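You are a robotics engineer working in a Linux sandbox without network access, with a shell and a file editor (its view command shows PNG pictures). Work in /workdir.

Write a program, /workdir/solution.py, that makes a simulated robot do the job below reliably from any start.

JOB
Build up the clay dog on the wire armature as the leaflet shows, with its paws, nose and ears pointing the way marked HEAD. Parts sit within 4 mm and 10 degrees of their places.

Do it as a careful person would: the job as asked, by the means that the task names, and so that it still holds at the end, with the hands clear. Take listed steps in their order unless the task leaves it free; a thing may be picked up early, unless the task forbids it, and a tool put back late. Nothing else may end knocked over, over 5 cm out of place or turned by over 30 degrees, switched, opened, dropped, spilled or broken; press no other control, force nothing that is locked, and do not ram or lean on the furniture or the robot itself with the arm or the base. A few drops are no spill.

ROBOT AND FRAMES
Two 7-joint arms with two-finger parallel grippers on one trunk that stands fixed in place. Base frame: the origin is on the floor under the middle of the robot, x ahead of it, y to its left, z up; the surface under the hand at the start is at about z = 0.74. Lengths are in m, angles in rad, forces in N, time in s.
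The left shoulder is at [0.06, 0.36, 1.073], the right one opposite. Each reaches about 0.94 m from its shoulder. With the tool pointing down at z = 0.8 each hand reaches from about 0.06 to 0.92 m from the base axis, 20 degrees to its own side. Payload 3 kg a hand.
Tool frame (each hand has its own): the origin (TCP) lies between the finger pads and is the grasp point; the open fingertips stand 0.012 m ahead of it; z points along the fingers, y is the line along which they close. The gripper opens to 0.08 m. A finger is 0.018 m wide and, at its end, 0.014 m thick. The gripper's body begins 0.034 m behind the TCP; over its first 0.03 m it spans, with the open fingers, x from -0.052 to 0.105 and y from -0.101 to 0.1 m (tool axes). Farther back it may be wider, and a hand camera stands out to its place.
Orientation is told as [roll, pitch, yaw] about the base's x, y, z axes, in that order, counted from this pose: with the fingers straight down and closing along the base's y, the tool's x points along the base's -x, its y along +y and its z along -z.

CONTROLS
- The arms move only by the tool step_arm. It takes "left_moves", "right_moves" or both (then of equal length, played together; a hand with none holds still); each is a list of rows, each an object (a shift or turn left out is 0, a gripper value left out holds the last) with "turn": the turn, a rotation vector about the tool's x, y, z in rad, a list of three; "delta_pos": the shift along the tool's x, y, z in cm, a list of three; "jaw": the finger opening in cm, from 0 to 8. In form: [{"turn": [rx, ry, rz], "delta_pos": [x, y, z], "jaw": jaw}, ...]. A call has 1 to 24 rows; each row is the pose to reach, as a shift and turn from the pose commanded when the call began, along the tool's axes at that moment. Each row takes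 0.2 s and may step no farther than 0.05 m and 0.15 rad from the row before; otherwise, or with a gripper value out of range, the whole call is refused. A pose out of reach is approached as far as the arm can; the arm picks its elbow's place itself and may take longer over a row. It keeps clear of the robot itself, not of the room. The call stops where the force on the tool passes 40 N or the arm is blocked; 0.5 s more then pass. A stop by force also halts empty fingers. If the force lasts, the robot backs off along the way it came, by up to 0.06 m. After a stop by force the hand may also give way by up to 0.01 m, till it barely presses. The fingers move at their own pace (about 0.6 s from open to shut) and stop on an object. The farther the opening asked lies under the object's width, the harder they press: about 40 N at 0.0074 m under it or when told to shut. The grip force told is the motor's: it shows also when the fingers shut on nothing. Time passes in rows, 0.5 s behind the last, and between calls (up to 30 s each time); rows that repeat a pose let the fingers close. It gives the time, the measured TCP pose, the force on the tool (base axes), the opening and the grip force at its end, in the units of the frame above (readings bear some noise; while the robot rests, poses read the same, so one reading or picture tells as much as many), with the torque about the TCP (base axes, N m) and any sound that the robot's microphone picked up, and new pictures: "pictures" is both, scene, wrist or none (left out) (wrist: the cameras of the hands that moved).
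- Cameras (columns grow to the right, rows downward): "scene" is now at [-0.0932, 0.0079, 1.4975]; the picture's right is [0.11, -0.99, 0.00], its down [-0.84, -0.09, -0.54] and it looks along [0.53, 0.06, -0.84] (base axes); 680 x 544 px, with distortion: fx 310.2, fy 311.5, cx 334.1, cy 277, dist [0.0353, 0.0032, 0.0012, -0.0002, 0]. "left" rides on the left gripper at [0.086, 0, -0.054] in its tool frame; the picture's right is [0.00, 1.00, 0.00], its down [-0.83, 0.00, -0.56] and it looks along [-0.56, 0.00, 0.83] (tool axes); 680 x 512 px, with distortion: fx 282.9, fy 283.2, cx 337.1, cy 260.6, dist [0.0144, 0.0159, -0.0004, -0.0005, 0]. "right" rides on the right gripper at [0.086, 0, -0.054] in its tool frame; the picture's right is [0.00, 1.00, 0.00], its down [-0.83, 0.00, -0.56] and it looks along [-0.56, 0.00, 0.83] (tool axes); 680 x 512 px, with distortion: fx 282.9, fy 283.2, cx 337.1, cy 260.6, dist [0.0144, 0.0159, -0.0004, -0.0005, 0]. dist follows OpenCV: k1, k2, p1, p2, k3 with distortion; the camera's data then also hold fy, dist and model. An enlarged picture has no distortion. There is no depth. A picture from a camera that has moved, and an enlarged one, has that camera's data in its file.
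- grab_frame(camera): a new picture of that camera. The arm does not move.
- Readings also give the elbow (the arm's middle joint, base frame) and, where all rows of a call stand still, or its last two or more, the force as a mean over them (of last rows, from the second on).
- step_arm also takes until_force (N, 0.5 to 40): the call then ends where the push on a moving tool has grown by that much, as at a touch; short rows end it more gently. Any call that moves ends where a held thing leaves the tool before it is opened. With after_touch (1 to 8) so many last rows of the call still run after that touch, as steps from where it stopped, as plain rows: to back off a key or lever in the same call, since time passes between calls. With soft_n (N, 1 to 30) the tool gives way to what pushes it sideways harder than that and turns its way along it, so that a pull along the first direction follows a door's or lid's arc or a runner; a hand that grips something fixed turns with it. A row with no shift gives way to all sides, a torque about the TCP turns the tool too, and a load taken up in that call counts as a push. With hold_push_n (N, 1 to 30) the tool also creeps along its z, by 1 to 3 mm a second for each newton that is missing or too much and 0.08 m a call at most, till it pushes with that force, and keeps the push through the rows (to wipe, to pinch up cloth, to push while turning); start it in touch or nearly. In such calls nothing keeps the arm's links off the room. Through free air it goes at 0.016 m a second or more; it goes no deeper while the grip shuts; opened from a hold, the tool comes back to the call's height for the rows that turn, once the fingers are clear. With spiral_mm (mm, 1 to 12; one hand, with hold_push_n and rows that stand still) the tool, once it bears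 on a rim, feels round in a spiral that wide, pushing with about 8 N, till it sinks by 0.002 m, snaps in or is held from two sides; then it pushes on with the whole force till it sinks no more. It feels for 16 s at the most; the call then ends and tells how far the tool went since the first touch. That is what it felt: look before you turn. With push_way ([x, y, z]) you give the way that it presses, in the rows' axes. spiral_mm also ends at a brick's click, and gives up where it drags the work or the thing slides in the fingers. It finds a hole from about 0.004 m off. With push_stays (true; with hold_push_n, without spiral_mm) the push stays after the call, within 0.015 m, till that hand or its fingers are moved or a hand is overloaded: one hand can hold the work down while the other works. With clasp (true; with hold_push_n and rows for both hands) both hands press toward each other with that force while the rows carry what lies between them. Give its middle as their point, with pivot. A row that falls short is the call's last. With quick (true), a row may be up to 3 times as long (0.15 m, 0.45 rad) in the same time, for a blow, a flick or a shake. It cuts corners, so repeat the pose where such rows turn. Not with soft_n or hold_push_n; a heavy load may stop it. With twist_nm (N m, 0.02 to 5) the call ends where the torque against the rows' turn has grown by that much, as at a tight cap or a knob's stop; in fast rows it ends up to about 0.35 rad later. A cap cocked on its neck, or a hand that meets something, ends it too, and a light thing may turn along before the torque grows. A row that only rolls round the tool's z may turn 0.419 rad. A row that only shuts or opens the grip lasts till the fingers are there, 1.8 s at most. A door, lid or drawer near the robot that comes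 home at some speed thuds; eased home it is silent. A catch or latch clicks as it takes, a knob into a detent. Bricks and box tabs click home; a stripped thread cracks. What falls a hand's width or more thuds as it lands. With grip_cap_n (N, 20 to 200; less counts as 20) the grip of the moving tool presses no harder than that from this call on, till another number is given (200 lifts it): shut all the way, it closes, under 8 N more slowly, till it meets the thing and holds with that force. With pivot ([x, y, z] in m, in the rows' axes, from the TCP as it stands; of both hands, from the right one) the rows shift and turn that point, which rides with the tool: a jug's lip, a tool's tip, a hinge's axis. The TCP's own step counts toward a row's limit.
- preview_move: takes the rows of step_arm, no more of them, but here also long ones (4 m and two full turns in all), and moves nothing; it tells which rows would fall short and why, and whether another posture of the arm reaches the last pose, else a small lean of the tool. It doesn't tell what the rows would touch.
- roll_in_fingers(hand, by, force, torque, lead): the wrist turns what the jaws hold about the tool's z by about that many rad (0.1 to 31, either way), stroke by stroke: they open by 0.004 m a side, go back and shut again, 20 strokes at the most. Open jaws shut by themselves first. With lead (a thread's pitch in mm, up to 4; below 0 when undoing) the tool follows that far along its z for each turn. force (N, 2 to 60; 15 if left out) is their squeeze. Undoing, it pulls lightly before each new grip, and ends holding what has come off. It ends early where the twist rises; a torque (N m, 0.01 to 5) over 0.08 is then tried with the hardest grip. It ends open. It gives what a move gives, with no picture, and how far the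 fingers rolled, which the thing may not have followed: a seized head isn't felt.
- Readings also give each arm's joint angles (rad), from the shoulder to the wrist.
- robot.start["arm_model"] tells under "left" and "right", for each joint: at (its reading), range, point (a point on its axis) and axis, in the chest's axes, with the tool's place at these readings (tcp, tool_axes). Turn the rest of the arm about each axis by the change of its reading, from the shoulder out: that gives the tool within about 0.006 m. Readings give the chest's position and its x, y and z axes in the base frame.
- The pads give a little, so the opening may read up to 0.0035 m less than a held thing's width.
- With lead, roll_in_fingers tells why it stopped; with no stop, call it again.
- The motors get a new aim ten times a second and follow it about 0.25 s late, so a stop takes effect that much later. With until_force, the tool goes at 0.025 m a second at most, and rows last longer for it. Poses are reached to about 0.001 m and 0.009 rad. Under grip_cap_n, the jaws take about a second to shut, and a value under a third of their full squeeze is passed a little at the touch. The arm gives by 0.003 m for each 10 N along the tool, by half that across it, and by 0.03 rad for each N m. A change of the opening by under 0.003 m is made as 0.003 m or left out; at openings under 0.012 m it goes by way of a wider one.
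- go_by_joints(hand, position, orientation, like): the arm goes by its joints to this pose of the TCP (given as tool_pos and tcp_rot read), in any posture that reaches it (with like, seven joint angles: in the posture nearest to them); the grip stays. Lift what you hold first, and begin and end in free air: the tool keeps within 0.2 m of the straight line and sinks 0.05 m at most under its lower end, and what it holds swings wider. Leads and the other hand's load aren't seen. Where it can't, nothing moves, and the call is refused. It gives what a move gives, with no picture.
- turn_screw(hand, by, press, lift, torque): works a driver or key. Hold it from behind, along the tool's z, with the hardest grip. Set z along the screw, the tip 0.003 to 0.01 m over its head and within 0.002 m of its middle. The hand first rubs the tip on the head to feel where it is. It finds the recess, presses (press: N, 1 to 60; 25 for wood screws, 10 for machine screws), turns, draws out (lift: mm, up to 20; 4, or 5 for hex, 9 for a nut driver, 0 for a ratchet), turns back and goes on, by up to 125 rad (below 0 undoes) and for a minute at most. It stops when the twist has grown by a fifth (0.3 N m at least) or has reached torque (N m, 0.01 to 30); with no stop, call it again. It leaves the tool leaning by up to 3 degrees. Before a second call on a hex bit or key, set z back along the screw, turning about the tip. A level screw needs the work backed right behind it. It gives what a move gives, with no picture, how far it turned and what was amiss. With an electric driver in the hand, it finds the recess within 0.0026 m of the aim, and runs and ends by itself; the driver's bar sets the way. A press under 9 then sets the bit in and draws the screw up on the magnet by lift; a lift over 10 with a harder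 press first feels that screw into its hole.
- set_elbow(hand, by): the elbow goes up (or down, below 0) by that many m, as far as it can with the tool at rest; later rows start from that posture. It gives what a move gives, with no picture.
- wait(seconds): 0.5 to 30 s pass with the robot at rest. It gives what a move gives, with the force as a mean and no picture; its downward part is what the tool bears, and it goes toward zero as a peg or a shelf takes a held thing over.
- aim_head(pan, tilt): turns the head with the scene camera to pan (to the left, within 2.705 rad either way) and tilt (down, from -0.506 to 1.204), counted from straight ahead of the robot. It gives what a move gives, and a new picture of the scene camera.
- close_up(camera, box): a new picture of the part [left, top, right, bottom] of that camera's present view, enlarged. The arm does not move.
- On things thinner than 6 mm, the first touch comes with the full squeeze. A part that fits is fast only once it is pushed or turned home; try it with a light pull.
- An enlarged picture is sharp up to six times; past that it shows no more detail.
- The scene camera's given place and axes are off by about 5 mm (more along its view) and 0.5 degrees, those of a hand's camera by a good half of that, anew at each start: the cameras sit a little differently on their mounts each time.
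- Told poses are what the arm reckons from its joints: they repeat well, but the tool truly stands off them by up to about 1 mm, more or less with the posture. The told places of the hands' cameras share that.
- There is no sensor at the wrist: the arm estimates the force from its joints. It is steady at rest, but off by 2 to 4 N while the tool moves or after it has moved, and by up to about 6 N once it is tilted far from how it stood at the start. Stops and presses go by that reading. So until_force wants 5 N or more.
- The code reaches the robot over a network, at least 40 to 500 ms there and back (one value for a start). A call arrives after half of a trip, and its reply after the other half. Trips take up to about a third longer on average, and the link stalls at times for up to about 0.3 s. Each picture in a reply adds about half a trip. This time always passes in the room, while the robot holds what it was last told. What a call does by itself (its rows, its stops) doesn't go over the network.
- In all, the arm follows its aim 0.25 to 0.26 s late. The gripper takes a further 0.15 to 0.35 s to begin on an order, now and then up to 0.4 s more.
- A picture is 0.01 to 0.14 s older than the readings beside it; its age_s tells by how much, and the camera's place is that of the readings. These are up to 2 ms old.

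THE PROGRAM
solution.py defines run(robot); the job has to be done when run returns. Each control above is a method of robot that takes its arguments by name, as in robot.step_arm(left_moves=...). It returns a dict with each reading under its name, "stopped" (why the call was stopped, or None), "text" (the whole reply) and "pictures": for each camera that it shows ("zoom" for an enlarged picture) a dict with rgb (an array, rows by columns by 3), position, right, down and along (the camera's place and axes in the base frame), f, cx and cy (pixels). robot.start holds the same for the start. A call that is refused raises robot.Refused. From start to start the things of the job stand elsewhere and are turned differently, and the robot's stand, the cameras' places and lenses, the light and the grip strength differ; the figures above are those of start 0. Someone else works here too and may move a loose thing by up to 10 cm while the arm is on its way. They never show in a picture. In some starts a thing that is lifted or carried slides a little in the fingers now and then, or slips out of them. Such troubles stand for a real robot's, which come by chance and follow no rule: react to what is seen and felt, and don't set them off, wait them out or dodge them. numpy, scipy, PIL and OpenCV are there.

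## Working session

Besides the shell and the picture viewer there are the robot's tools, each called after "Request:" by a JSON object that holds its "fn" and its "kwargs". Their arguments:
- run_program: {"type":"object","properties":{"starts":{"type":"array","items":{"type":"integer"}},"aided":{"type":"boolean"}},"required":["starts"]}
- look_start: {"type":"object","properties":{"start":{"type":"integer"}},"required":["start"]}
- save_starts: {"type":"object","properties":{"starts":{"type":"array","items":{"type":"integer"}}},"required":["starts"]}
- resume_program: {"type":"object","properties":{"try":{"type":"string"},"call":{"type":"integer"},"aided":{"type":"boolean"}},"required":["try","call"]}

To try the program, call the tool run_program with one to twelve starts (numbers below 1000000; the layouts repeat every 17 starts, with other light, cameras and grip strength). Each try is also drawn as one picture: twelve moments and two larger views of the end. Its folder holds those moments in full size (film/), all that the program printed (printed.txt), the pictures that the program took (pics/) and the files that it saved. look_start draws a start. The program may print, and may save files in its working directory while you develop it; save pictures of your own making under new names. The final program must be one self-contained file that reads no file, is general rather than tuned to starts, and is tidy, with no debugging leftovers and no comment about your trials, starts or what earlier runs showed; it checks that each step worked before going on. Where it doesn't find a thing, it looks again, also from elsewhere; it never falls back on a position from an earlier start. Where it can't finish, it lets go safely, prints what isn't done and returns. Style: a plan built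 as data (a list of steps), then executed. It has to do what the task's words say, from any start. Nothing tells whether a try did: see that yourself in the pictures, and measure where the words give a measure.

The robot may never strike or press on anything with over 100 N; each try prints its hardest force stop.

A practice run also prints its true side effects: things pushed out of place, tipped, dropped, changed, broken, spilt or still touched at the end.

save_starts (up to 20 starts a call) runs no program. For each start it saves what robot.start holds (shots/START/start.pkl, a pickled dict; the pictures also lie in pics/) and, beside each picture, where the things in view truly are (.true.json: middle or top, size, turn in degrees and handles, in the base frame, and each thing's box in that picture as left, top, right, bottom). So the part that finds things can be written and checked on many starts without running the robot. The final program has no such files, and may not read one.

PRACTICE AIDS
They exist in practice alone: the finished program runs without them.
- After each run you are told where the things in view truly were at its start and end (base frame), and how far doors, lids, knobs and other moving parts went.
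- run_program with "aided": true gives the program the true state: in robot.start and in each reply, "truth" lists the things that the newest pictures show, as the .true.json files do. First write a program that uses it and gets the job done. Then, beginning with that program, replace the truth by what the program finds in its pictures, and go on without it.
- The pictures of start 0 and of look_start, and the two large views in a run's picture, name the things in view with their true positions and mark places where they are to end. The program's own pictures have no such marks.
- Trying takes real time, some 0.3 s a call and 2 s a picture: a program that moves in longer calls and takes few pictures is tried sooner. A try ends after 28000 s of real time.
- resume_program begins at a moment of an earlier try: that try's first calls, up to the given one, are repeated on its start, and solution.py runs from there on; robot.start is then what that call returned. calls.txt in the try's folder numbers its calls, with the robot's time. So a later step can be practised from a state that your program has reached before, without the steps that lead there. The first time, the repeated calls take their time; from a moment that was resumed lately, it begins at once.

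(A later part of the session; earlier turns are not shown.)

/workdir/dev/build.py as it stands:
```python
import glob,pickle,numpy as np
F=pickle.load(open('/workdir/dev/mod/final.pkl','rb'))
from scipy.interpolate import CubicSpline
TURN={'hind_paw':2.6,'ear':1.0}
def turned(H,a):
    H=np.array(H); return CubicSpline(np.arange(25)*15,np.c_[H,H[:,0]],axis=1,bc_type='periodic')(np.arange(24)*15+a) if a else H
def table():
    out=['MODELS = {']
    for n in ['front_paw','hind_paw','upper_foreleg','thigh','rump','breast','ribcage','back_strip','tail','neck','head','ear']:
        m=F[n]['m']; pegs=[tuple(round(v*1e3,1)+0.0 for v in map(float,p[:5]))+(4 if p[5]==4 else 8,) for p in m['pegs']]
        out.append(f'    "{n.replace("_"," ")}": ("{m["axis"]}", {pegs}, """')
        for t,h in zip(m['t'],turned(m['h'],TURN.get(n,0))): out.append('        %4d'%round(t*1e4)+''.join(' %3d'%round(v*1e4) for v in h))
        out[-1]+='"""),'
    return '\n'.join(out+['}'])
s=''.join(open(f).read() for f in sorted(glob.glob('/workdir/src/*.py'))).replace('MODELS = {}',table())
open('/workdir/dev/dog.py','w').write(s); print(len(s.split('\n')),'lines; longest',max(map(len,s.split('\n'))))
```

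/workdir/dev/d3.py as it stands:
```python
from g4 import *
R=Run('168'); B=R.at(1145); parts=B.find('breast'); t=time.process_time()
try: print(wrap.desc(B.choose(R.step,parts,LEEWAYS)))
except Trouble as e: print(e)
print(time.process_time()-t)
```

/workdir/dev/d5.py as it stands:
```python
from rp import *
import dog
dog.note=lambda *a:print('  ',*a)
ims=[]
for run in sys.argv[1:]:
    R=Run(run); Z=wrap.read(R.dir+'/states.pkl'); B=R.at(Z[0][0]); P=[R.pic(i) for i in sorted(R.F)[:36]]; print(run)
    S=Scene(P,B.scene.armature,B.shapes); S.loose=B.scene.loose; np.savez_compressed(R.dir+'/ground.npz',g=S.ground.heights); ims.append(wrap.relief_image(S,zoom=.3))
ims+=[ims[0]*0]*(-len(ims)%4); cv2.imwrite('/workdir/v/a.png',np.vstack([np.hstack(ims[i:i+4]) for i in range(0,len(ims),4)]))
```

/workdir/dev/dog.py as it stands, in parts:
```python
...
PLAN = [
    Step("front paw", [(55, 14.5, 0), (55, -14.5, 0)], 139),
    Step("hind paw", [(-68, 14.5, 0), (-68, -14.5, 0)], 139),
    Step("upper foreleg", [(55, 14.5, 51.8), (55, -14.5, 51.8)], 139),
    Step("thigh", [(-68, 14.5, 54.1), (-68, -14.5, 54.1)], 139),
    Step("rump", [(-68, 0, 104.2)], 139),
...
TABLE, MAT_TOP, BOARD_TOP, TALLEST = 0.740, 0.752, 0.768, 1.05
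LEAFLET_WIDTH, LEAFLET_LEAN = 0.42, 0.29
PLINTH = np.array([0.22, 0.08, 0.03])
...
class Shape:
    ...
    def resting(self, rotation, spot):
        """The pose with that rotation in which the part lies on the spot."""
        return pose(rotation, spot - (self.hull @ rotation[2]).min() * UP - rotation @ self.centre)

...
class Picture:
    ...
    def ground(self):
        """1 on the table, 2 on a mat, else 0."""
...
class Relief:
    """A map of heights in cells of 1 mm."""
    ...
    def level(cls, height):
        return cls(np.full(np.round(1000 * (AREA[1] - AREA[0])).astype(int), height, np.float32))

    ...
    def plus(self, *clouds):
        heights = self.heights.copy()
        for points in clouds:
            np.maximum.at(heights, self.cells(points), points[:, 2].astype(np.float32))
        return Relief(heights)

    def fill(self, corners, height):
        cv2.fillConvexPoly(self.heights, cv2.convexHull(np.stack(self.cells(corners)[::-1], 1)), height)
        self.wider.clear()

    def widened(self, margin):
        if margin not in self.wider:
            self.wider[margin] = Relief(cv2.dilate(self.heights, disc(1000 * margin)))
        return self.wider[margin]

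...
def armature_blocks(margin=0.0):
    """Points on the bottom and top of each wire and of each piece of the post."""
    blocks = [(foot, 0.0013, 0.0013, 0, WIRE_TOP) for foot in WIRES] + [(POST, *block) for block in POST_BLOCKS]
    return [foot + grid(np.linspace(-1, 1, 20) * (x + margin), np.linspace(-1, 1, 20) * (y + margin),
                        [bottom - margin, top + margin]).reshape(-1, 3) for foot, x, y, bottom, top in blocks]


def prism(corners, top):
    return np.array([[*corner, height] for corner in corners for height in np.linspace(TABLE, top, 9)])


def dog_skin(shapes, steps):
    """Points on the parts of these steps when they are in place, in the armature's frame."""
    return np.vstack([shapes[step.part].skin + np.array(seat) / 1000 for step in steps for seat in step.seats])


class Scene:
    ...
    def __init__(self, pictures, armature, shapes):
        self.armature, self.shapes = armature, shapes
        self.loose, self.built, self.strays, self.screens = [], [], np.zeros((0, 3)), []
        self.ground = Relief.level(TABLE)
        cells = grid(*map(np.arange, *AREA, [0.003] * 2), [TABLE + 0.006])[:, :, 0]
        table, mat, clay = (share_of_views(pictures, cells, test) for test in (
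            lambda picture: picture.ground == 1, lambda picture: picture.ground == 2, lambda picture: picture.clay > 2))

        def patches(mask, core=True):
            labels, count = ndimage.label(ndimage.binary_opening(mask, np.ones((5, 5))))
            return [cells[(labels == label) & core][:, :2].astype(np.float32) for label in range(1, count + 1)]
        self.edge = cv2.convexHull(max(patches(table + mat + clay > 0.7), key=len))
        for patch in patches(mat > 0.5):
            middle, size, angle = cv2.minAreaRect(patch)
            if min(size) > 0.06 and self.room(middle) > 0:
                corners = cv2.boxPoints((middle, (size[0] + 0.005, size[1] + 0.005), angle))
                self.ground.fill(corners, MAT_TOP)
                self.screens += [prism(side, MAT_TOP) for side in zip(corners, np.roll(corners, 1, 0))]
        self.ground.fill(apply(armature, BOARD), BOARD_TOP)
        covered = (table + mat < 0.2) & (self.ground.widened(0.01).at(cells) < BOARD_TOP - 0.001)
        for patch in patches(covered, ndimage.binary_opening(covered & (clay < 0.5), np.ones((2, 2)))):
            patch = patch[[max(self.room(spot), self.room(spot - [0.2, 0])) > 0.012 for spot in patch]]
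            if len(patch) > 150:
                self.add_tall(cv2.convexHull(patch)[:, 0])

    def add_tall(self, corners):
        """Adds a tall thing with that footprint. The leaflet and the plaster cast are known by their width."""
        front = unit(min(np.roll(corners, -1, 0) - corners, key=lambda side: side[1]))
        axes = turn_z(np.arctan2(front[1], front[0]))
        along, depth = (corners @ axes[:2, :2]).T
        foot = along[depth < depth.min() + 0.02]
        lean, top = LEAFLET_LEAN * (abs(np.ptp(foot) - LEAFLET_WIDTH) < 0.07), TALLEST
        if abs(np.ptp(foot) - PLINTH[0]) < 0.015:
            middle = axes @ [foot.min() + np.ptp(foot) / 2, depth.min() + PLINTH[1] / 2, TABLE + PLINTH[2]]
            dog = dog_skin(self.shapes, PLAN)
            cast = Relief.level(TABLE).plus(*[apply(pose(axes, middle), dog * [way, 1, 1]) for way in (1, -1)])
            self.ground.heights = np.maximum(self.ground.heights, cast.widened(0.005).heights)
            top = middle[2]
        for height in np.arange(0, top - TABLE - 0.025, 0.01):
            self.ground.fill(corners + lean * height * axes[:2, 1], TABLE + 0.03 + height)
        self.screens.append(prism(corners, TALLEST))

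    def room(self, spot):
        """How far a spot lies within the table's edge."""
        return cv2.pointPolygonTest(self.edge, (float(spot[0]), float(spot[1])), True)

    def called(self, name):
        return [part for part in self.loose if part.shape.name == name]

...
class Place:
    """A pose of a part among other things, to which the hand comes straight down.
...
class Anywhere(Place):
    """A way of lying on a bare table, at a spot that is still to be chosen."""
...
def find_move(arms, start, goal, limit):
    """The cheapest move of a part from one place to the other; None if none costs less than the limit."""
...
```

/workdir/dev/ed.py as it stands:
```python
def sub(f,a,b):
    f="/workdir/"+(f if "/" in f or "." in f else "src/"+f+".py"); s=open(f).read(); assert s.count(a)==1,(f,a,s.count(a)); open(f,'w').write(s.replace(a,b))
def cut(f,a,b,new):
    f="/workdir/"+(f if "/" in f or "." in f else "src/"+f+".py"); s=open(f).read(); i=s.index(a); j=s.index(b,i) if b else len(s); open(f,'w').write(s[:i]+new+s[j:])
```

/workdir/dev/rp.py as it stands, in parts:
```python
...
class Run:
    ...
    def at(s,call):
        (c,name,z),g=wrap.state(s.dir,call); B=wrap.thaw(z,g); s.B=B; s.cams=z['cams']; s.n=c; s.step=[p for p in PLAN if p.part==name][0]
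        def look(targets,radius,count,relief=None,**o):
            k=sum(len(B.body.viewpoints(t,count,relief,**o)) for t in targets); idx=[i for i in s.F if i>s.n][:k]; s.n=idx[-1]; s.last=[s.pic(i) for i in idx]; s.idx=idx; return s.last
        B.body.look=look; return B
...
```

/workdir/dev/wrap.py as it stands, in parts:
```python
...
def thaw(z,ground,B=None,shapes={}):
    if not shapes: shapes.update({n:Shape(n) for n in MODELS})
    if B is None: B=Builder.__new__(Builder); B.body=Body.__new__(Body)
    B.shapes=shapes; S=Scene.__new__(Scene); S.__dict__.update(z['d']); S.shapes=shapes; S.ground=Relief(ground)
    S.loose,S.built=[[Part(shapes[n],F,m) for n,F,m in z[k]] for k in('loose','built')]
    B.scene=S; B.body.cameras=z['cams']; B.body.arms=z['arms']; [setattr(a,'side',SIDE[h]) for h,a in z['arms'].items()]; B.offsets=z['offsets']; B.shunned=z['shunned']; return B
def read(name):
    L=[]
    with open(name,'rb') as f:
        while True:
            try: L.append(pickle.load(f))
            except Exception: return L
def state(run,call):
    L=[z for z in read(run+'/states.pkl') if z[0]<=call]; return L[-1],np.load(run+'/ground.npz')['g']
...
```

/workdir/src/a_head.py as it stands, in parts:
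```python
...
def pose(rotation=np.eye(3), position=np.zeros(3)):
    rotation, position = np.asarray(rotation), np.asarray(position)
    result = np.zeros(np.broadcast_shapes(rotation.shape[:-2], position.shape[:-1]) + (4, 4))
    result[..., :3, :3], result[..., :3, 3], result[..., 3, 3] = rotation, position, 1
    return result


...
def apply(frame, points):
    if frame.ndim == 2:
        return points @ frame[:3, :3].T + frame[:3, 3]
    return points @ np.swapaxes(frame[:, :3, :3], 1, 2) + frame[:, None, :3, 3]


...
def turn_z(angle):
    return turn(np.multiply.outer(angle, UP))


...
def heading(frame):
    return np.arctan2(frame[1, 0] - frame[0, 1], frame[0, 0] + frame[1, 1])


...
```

View /workdir/v/a.png

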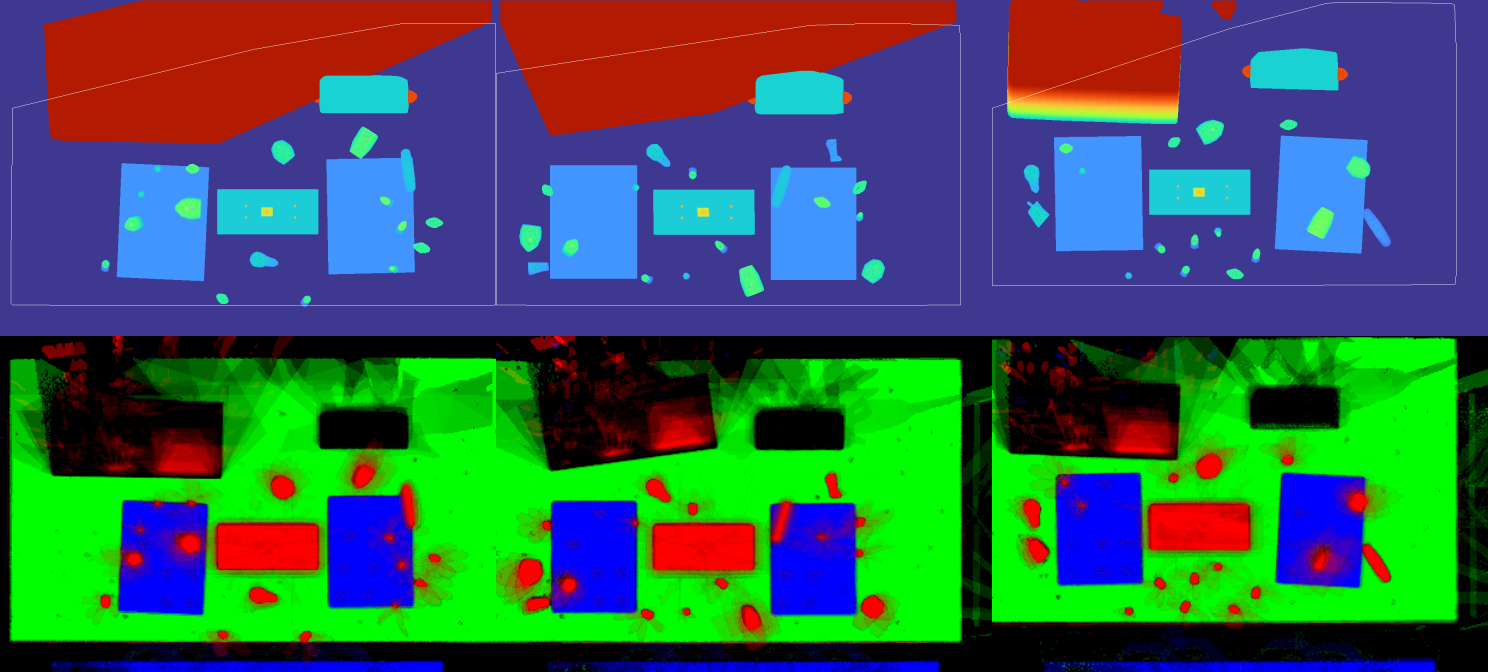

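```bash
cd /workdir/dev; export OMP_NUM_THREADS=1 OPENBLAS_NUM_THREADS=1; python3 - <<'E'
from ed import *
sub('f_scene','self.add_tall(cv2.convexHull(patch)[:, 0])','self.add_tall(cv2.convexHull(patch[patch[:, 0] < patch[:, 0].min() + 0.22])[:, 0])')
cut('f_scene','        lean, top = LEAFLET_LEAN','        self.screens.append(prism(corners, TALLEST))','''        if abs(np.ptp(foot) - PLINTH[0]) < 0.015:
            top = pose(axes, axes @ [foot.min() + np.ptp(foot) / 2, depth.min() + PLINTH[1] / 2, TABLE + PLINTH[2]])
            cast = Relief.level(TABLE).plus(*[apply(top, dog_skin(self.shapes, PLAN) * [way, 1, 1]) for way in (1, -1)])
            self.ground.fill(corners, top[2, 3])
            self.ground = Relief(np.maximum(self.ground.heights, cast.widened(0.005).heights))
        else:
            lean = LEAFLET_LEAN * (abs(np.ptp(foot) - LEAFLET_WIDTH) < 0.07)
            for height in np.arange(0, TALLEST - TABLE - 0.025, 0.01):
                self.ground.fill(corners + lean * height * axes[:2, 1], TABLE + 0.03 + height)
''')
E
python3 build.py; sed -i 's/^dog.note=.*//; s/; print(run)$//; s/zoom=.3/zoom=.22/; s/%4/%6/; s/i+4/i+6/; s/len(ims),4/len(ims),6/' d5.py;  python3 d5.py 136 137 155 156 140 141 159 160 144 162 163 147 148 166 167 168 169; python3 d3.py
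```

```text
1891 lines; longest 161
12.3 r w46 | (0.773 -0.087) up  0 tilt +0 roll +0 az -17 c0.0 drop0 | (0.550 0.055) up  0 tilt +0 roll +0 az-113 c0.0 drop0
13.735024179
```

View /workdir/v/a.png

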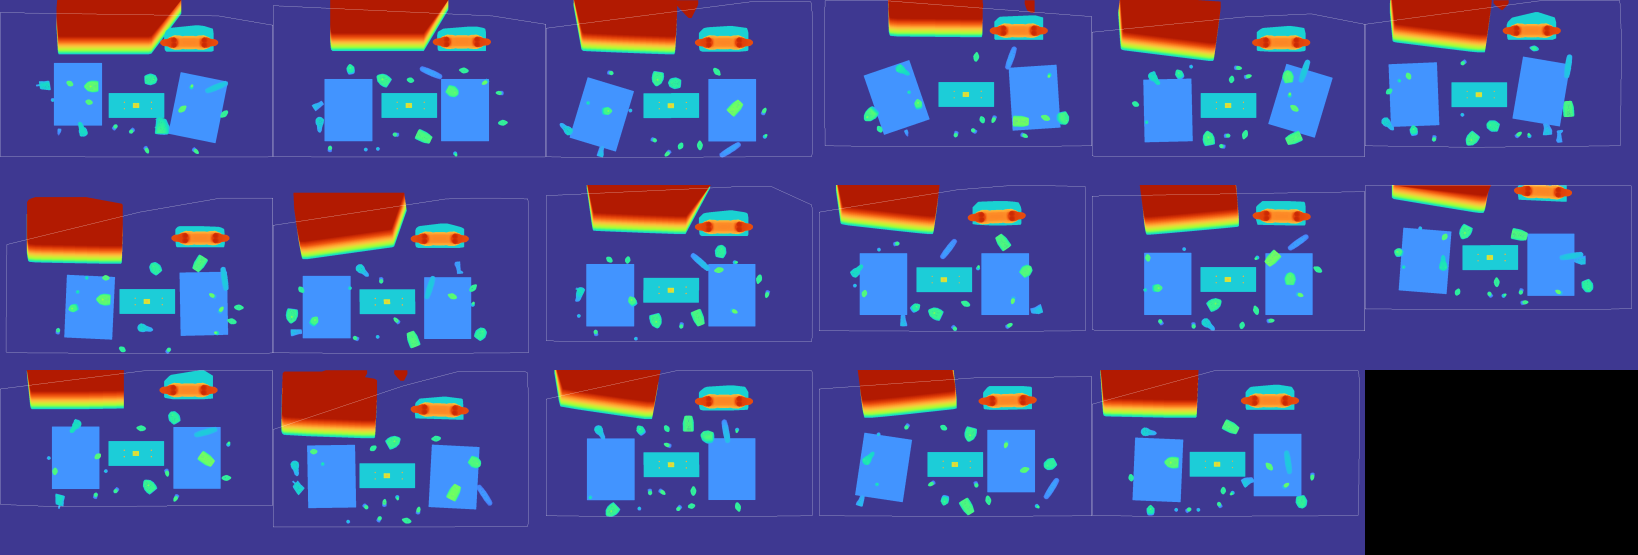

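```bash
cd /workdir/dev; export OMP_NUM_THREADS=1 OPENBLAS_NUM_THREADS=1; cat > n1.py <<'E'
from rp import *
def cases(run,reps=2):
    rng=np.random.default_rng(int(run)); d=sorted(glob.glob('/workdir/runs/*_start'+run))[-1]; (c,name,z),g=wrap.state(d,wrap.read(d+'/states.pkl')[0][0]); B=wrap.thaw(z,g); S=B.scene
    for k,step in enumerate(PLAN):
        sh=B.shapes[step.part]; pts=[apply(S.armature,np.vstack(armature_blocks()))]+([apply(S.armature,dog_skin(B.shapes,PLAN[:k+(len(step.seats)>1)]))] if k else [])
        rel=S.ground.plus(*pts)
        for p in S.called(step.part):
            for r in range(reps):
                for t in range(20):
                    a=rng.uniform(0,6.28); spot=p.centre+rng.uniform(.04,.1)*np.array([np.cos(a),np.sin(a),0]); spot[2]=S.ground.at(spot)
                    rot=max(sh.rests,key=lambda x:x[0][2]@p.frame[2,:3])[0]; F=sh.resting(turn_z(heading(p.frame@pose(rot.T))+rng.uniform(-.5,.5))@rot,spot)
                    h=S.ground.widened(.008).at(apply(F,sh.skin))
                    if spot[2]<.76 and np.abs(h-spot[2]).max()<.001 and S.room(spot)>.04: break
                else: continue
                yield B,step,Place(sh,F,rel),spot
if __name__=='__main__':
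  for run in sys.argv[1:]:
    n=0; bad=[]
    for B,step,pl,spot in cases(run):
        n+=1; off=spot-B.scene.armature[:3,3]
        if off[0]<.12 and not(abs(off[0])<.16 and abs(off[1])<.26) and spot[0]>.26 and abs(spot[1])<.55: continue
        away=Anywhere(pl.shape,pl.frame[:3,:3],.005); m=find_move(B.body.arms,pl,away,9) or find_move(B.body.arms,pl,away,24)
        if not m or m.cost>14: bad.append('%s %s up%d %s'%(step.part,(off[:2]*1e3).round().astype(int).tolist(),np.degrees(np.arccos(pl.frame[2,2].clip(-1,1))),m and round(m.cost,1))); pickle.dump((run,step.part,pl.frame),open('/tmp/bad.pkl','ab'))
    print(run,n,bad,round(time.process_time()),flush=True)
E
rm -f /tmp/bad.pkl; timeout 570 python3 n1.py 136 137 155 156 140 141 159 160 144 > /tmp/n1a.txt & timeout 570 python3 n1.py 162 163 147 148 166 167 168 169 > /tmp/n1b.txt; wait; cat /tmp/n1a.txt /tmp/n1b.txt
```

```text
136 34 [] 23
137 34 ['back strip [190, -173] up0 15.0', 'back strip [198, -109] up0 None'] 43
155 34 [] 55
156 34 [] 65
140 34 ['ear [169, 112] up0 None'] 86
141 34 [] 96
159 34 [] 106
160 34 ['head [195, 68] up0 None'] 124
144 34 ['back strip [201, -164] up0 21.0'] 141
162 34 [] 14
163 34 [] 37
147 34 [] 61
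148 33 ['back strip [191, -315] up0 17.6'] 80
166 34 [] 97
167 34 [] 124
168 34 [] 137
169 34 [] 149
```

```bash
cd /workdir/runs; grep -H -E "PRINT Trying|THUD|refused" 01[3-7]_*/log.txt | grep -v "no grip" | sed -E 's/_start/ /; s#/log.txt:# #; s/[0-9]+s c[0-9]+//; s/PRINT Trying again, as//' | cut -c1-130 | awk '{k=$1" "$2" "$4" "$5" "$6" "$7; if(k!=p) print; p=k}'; echo; grep -H "measure" 01[67]_*/log.txt | python3 -c "
import sys,re,numpy as np
for l in sys.stdin:
    m=re.match(r'(\S+)/log.txt:(\d+) .* measure (.*) (\[.*\]) (.*)',l); v=np.array(eval(m[4]))
    if (np.abs(v[:3]).max()>9 and np.abs(v[:3]).max()<170) or np.abs(v[3:]).max()>3: print(m[1],m[2],m[3],m[4],m[5])
"
```

```text
014 108 210    refused go_by_joints it found no way there; nothing moved
014 108 215   the left arm found no way.
014 108 275   the front paw sits badly in the fingers.
014 108 371   the right hand did not get there: out of reach.
014 108 390   the left hand did not get there: out of reach.
014 108 409   the right hand did not get there: out of reach.
014 108 1084    STOP step_arm stopped in row 5 (right hand): the held thing left the tool; the commanded pose is now the measured 
014 108 1088   the ribcage slipped.
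014 108 1275   the right hand did not get there: out of reach.
014 112 1322   the left hand did not get there: stopped in row 2 (left hand): the arm was blocked (forearm on something outside); 
015 119 236   the front paw sits badly in the fingers.
015 119 1436    STOP go_by_joints stopped (left hand): the held thing left the tool; the commanded pose is now the measured one TH
015 119 1439   the left arm was stopped on its way: stopped (left hand): the held thing left the tool; the commanded pose is now t
015 119 1619    STOP go_by_joints stopped (left hand): the held thing left the tool; the commanded pose is now the measured one TH
015 119 1620    STOP step_arm None THUD
015 119 1622   the left arm was stopped on its way: stopped (left hand): the held thing left the tool; the commanded pose is now t
015 122 479    STOP go_by_joints stopped (right hand): the held thing left the tool; the commanded pose is now the measured one TH
015 122 482   the right arm was stopped on its way: stopped (right hand): the held thing left the tool; the commanded pose is now 
015 122 1267   the back strip sits badly in the fingers.
015 124 749   the left hand did not get there: out of reach.
015 124 856   the fingers missed the thigh.
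015 124 1030   the thigh slipped.
015 124 1056   the fingers missed the thigh.
015 127 301   the front paw sits badly in the fingers.
015 127 952   the left hand did not get there: stopped in row 1 (left hand): the held thing left the tool; the commanded pose is n
015 131 275    refused go_by_joints it found no way there; nothing moved
015 131 385   the hind paw sits badly in the fingers.
015 131 635   the upper foreleg sits badly in the fingers.
015 131 1180   the back strip is not seen on its seat.
016 136 853   the rump slipped.
016 136 1154   the back strip sits badly in the fingers.
016 140 1024   the fingers missed the ribcage.
016 140 1231   the back strip sits badly in the fingers.
016 141 1190   the ribcage is no longer where it was.
016 141 1397   the back strip sits badly in the fingers.
016 147 1217   the back strip sits badly in the fingers.
016 148 1058   the back strip is not seen in the fingers.
017 156 373   the left hand did not get there: out of reach.
017 156 1113   the back strip is not seen on its seat.
017 162 1158   the fingers missed the ribcage.
017 163 1508   the ear sits badly in the fingers.
017 166 1055   the rump sits badly in the fingers.
017 168 649   the upper foreleg sits badly in the fingers.
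017 168 1088   the fingers missed the breast.
017 169 263    refused go_by_joints it found no way there; nothing moved
017 169 1279   the fingers missed the neck.

016_start136 375 hind paw left [0.7, 0.2, 0.9, -0.6, 3.5, 2.6] 0.84Traceback (most recent call last):
  File "<string>", line 4, in <module>
    m=re.match(r'(\S+)/log.txt:(\d+) .* measure (.*) (\[.*\]) (.*)',l); v=np.array(eval(m[4]))
                                                                                        ~^^^
TypeError: 'NoneType' object is not subscriptable
```

```bash
cd /workdir; ls; ls src dev; wc -l src/*.py; cat solution.py; cat dev/build.py; cat dev/wrap.py
```

```text
dev
dev.txt
pics
runs
shots
solution.py
src
src_015
start0
v
dev:
__pycache__
b1.py
b2.py
b3.py
ba.py
ba2.py
build.py
c1.py
d1.py
d2.py
d3.py
d4.py
d5.py
d6.py
d7.py
d8.py
d9.py
dog.py
e1.py
e2.py
ed.py
fit2.py
fit3.py
fitmodel.py
g1.py
g2.py
g3.py
g4.py
i1.py
i2.py
i3.py
lib.py
m1.py
m2.py
mod
mon.sh
n1.py
off.py
p1.py
p2.py
p3.py
p4.py
p5.py
p6.py
p7.py
phys.py
r1.py
rec.py
rp.py
scan.py
ses
shape.py
split.py
t1.py
t10.py
t11.py
t12.py
t13.py
t14.py
t15.py
t2.py
t3.py
t4.py
t5.py
t6.py
t7.py
t8.py
t9.py
v1.py
v10.py
v11.py
v2.py
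v3.py
v4.py
v5.py
v6.py
v7.py
v7.sh
v8.py
v9.py
vis.py
w1.py
w2.py
w3.py
w4.py
wrap.py

src:
a_head.py
c_shape.py
d_picture.py
e_armature.py
e_fit.py
f_scene.py
k_plan.py
m_robot.py
p_build.py
z_dev.py
  272 src/a_head.py
  119 src/c_shape.py
   99 src/d_picture.py
  107 src/e_armature.py
  153 src/e_fit.py
  196 src/f_scene.py
  242 src/k_plan.py
  171 src/m_robot.py
  381 src/p_build.py
    4 src/z_dev.py
 1744 total
import sys; sys.path.insert(0,'/workdir/dev')
import wrap
def run(robot): wrap.main(robot)
import glob,pickle,numpy as np
F=pickle.load(open('/workdir/dev/mod/final.pkl','rb'))
from scipy.interpolate import CubicSpline
TURN={'hind_paw':2.6,'ear':1.0}
def turned(H,a):
    H=np.array(H); return CubicSpline(np.arange(25)*15,np.c_[H,H[:,0]],axis=1,bc_type='periodic')(np.arange(24)*15+a) if a else H
def table():
    out=['MODELS = {']
    for n in ['front_paw','hind_paw','upper_foreleg','thigh','rump','breast','ribcage','back_strip','tail','neck','head','ear']:
        m=F[n]['m']; pegs=[tuple(round(v*1e3,1)+0.0 for v in map(float,p[:5]))+(4 if p[5]==4 else 8,) for p in m['pegs']]
        out.append(f'    "{n.replace("_"," ")}": ("{m["axis"]}", {pegs}, """')
        for t,h in zip(m['t'],turned(m['h'],TURN.get(n,0))): out.append('        %4d'%round(t*1e4)+''.join(' %3d'%round(v*1e4) for v in h))
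        out[-1]+='"""),'
    return '\n'.join(out+['}'])
s=''.join(open(f).read() for f in sorted(glob.glob('/workdir/src/*.py'))).replace('MODELS = {}',table())
open('/workdir/dev/dog.py','w').write(s); print(len(s.split('\n')),'lines; longest',max(map(len,s.split('\n'))))
"""dev only: runs dog.py with logging, recording and state snapshots"""
import sys,os,time,pickle,copy,traceback,resource,importlib
os.environ['OMP_NUM_THREADS']=os.environ['OPENBLAS_NUM_THREADS']='1'
import dog
from dog import *
cv2.setNumThreads(1)
np.set_printoptions(precision=1,suppress=True,linewidth=200)
def slim(r):
    r=dict(r); r['pictures']={k:{a:b for a,b in p.items() if a!='rgb'} for k,p in (r.get('pictures') or {}).items()}; return r
class Rec:
    def __init__(s,rb):
        s.rb=rb; s.start=rb.start; s.Refused=rb.Refused; s.f=open('rec.pkl','wb'); s.n=0; s.t=0; s.put(('start',{},slim(rb.start)))
    def put(s,x): pickle.dump(x,s.f); s.f.flush()
    def __getattr__(s,name):
        def call(**kw):
            s.n+=1
            try: r=getattr(s.rb,name)(**kw)
            except s.rb.Refused as e: s.put((name,kw,str(e))); dog.note('  refused',name,str(e)[:100]); raise
            s.t=r.get('time_s',s.t); s.put((name,kw,slim(r)))
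            if r.get('stopped') or 'thud' in r['text']: dog.note('  STOP',name,str(r.get('stopped'))[:110],'THUD' if 'thud' in r['text'] else '')
            return r
        return call
def desc(m):
    out=''
    for pl in (m.start,m.goal):
        R=pl.frame[:3,:3]@m.grip[:3,:3]; c,o,d=pl.judge(m.grip[:3,:3],m.grip[None,:3,3],np.array([m.width]),pl.drop)[:,0]
        out+=' | (%.3f %.3f) up%3.0f tilt%+3.0f roll%+3.0f az%4.0f c%.1f drop%.0f'%(*pl.frame[:2,3],np.degrees(np.arccos(pl.frame[2,2].clip(-1,1))),np.degrees(np.arctan2(R[2,0],-R[2,2])),np.degrees(np.arcsin(R[2,1])),np.degrees(np.arctan2(-R[0,1],R[1,1])),c,d*1e3)
    return '%.1f %s w%.0f'%(m.cost,m.hand[0],m.width*1e3)+out
def freeze(B):
    S=B.scene; f=lambda L:[(p.shape.name,p.frame,p.match) for p in L]
    d={k:v for k,v in S.__dict__.items() if k not in('shapes','loose','built','ground')}
    return dict(d=d,loose=f(S.loose),built=f(S.built),cams=copy.deepcopy(B.body.cameras),arms=B.body.arms,offsets=dict(B.offsets),shunned=list(B.shunned))
def thaw(z,ground,B=None,shapes={}):
    if not shapes: shapes.update({n:Shape(n) for n in MODELS})
    if B is None: B=Builder.__new__(Builder); B.body=Body.__new__(Body)
    B.shapes=shapes; S=Scene.__new__(Scene); S.__dict__.update(z['d']); S.shapes=shapes; S.ground=Relief(ground)
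    S.loose,S.built=[[Part(shapes[n],F,m) for n,F,m in z[k]] for k in('loose','built')]
    B.scene=S; B.body.cameras=z['cams']; B.body.arms=z['arms']; [setattr(a,'side',SIDE[h]) for h,a in z['arms'].items()]; B.offsets=z['offsets']; B.shunned=z['shunned']; return B
def read(name):
    L=[]
    with open(name,'rb') as f:
        while True:
            try: L.append(pickle.load(f))
            except Exception: return L
def state(run,call):
    L=[z for z in read(run+'/states.pkl') if z[0]<=call]; return L[-1],np.load(run+'/ground.npz')['g']
def main(robot,resume=None,until=None):
    r=Rec(robot); log=open('log.txt','w'); t0=time.time()
    def note(*a):
        if a[0]=='ATTEMPT': snap(*a[1:]); a=(a[0],a[2].part)
        print('%d %.0fs c%.0f'%(r.n,r.t,time.process_time()),*[desc(x) if isinstance(x,Move) else x for x in a],file=log,flush=True)
    dog.note=note
    import builtins
    def pr(*a): note('PRINT',*a); builtins.print(r.n,*a)
    dog.print=pr
    sf=open('states.pkl','wb')
    def snap(B,step):
        if not os.path.exists('ground.npz'): np.savez_compressed('ground.npz',g=B.scene.ground.heights); note('armature',six(pose(turn_z(np.pi/2)),B.scene.armature),{h:v*1e3 for h,v in B.offsets.items()},len(B.scene.loose))
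        pickle.dump((r.n,step.part,freeze(B)),sf); sf.flush()
        if step.part==until: raise Unfinished('dev stop')
    prep=Builder.prepare
    def prepare(B,step):
        if step is PLAN[0]: snap(B,step)
        prep(B,step)
    Builder.prepare=prepare
    if resume:
        (n,part,z),g=state(*resume)
        def init(B,rb):
            B.body=Body.__new__(Body); B.body.robot=rb; B.body.reading=rb.wait(seconds=.5); B.body.parked=set(); thaw(z,g,B)
        Builder.__init__=init; Builder.map_table=lambda B:None; Builder.prepare=lambda B,s:None
        k=[s.part for s in PLAN].index(part); build=Builder.build
        Builder.build=lambda B,step:build(B,step) if PLAN.index(step)>=k else None
    try: dog.run(r)
    except Exception: note(traceback.format_exc()); print(traceback.format_exc()[-900:])
    print('calls',r.n,'sim %.0f cpu %.0f real %.0f rss %d'%(r.t,time.process_time(),time.time()-t0,resource.getrusage(0).ru_maxrss/1e3))

def relief_image(S,centre=None,half=.2,zoom=2):
    H=S.relief().widened(.001).heights
    im=cv2.applyColorMap((np.sqrt((H-.739)/.36).clip(0,1)*255).astype(np.uint8),cv2.COLORMAP_TURBO)
    cv2.polylines(im,[((S.edge[:,0]-AREA[0])*1000)[:,::-1].astype(np.int32)],True,(255,255,255),1)
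    im[S.ground.cells(S.strays)]=255
    if centre is not None:
        im=np.pad(im,((300,300),(300,300),(0,0))); i,j=((np.array(centre)[:2]-AREA[0])*1000+300).astype(int); h=int(half*1000); im=im[i-h:i+h,j-h:j+h]
    return cv2.resize(im[::-1,::-1],None,fx=zoom,fy=zoom,interpolation=cv2.INTER_NEAREST if zoom>=1 else cv2.INTER_AREA)
```

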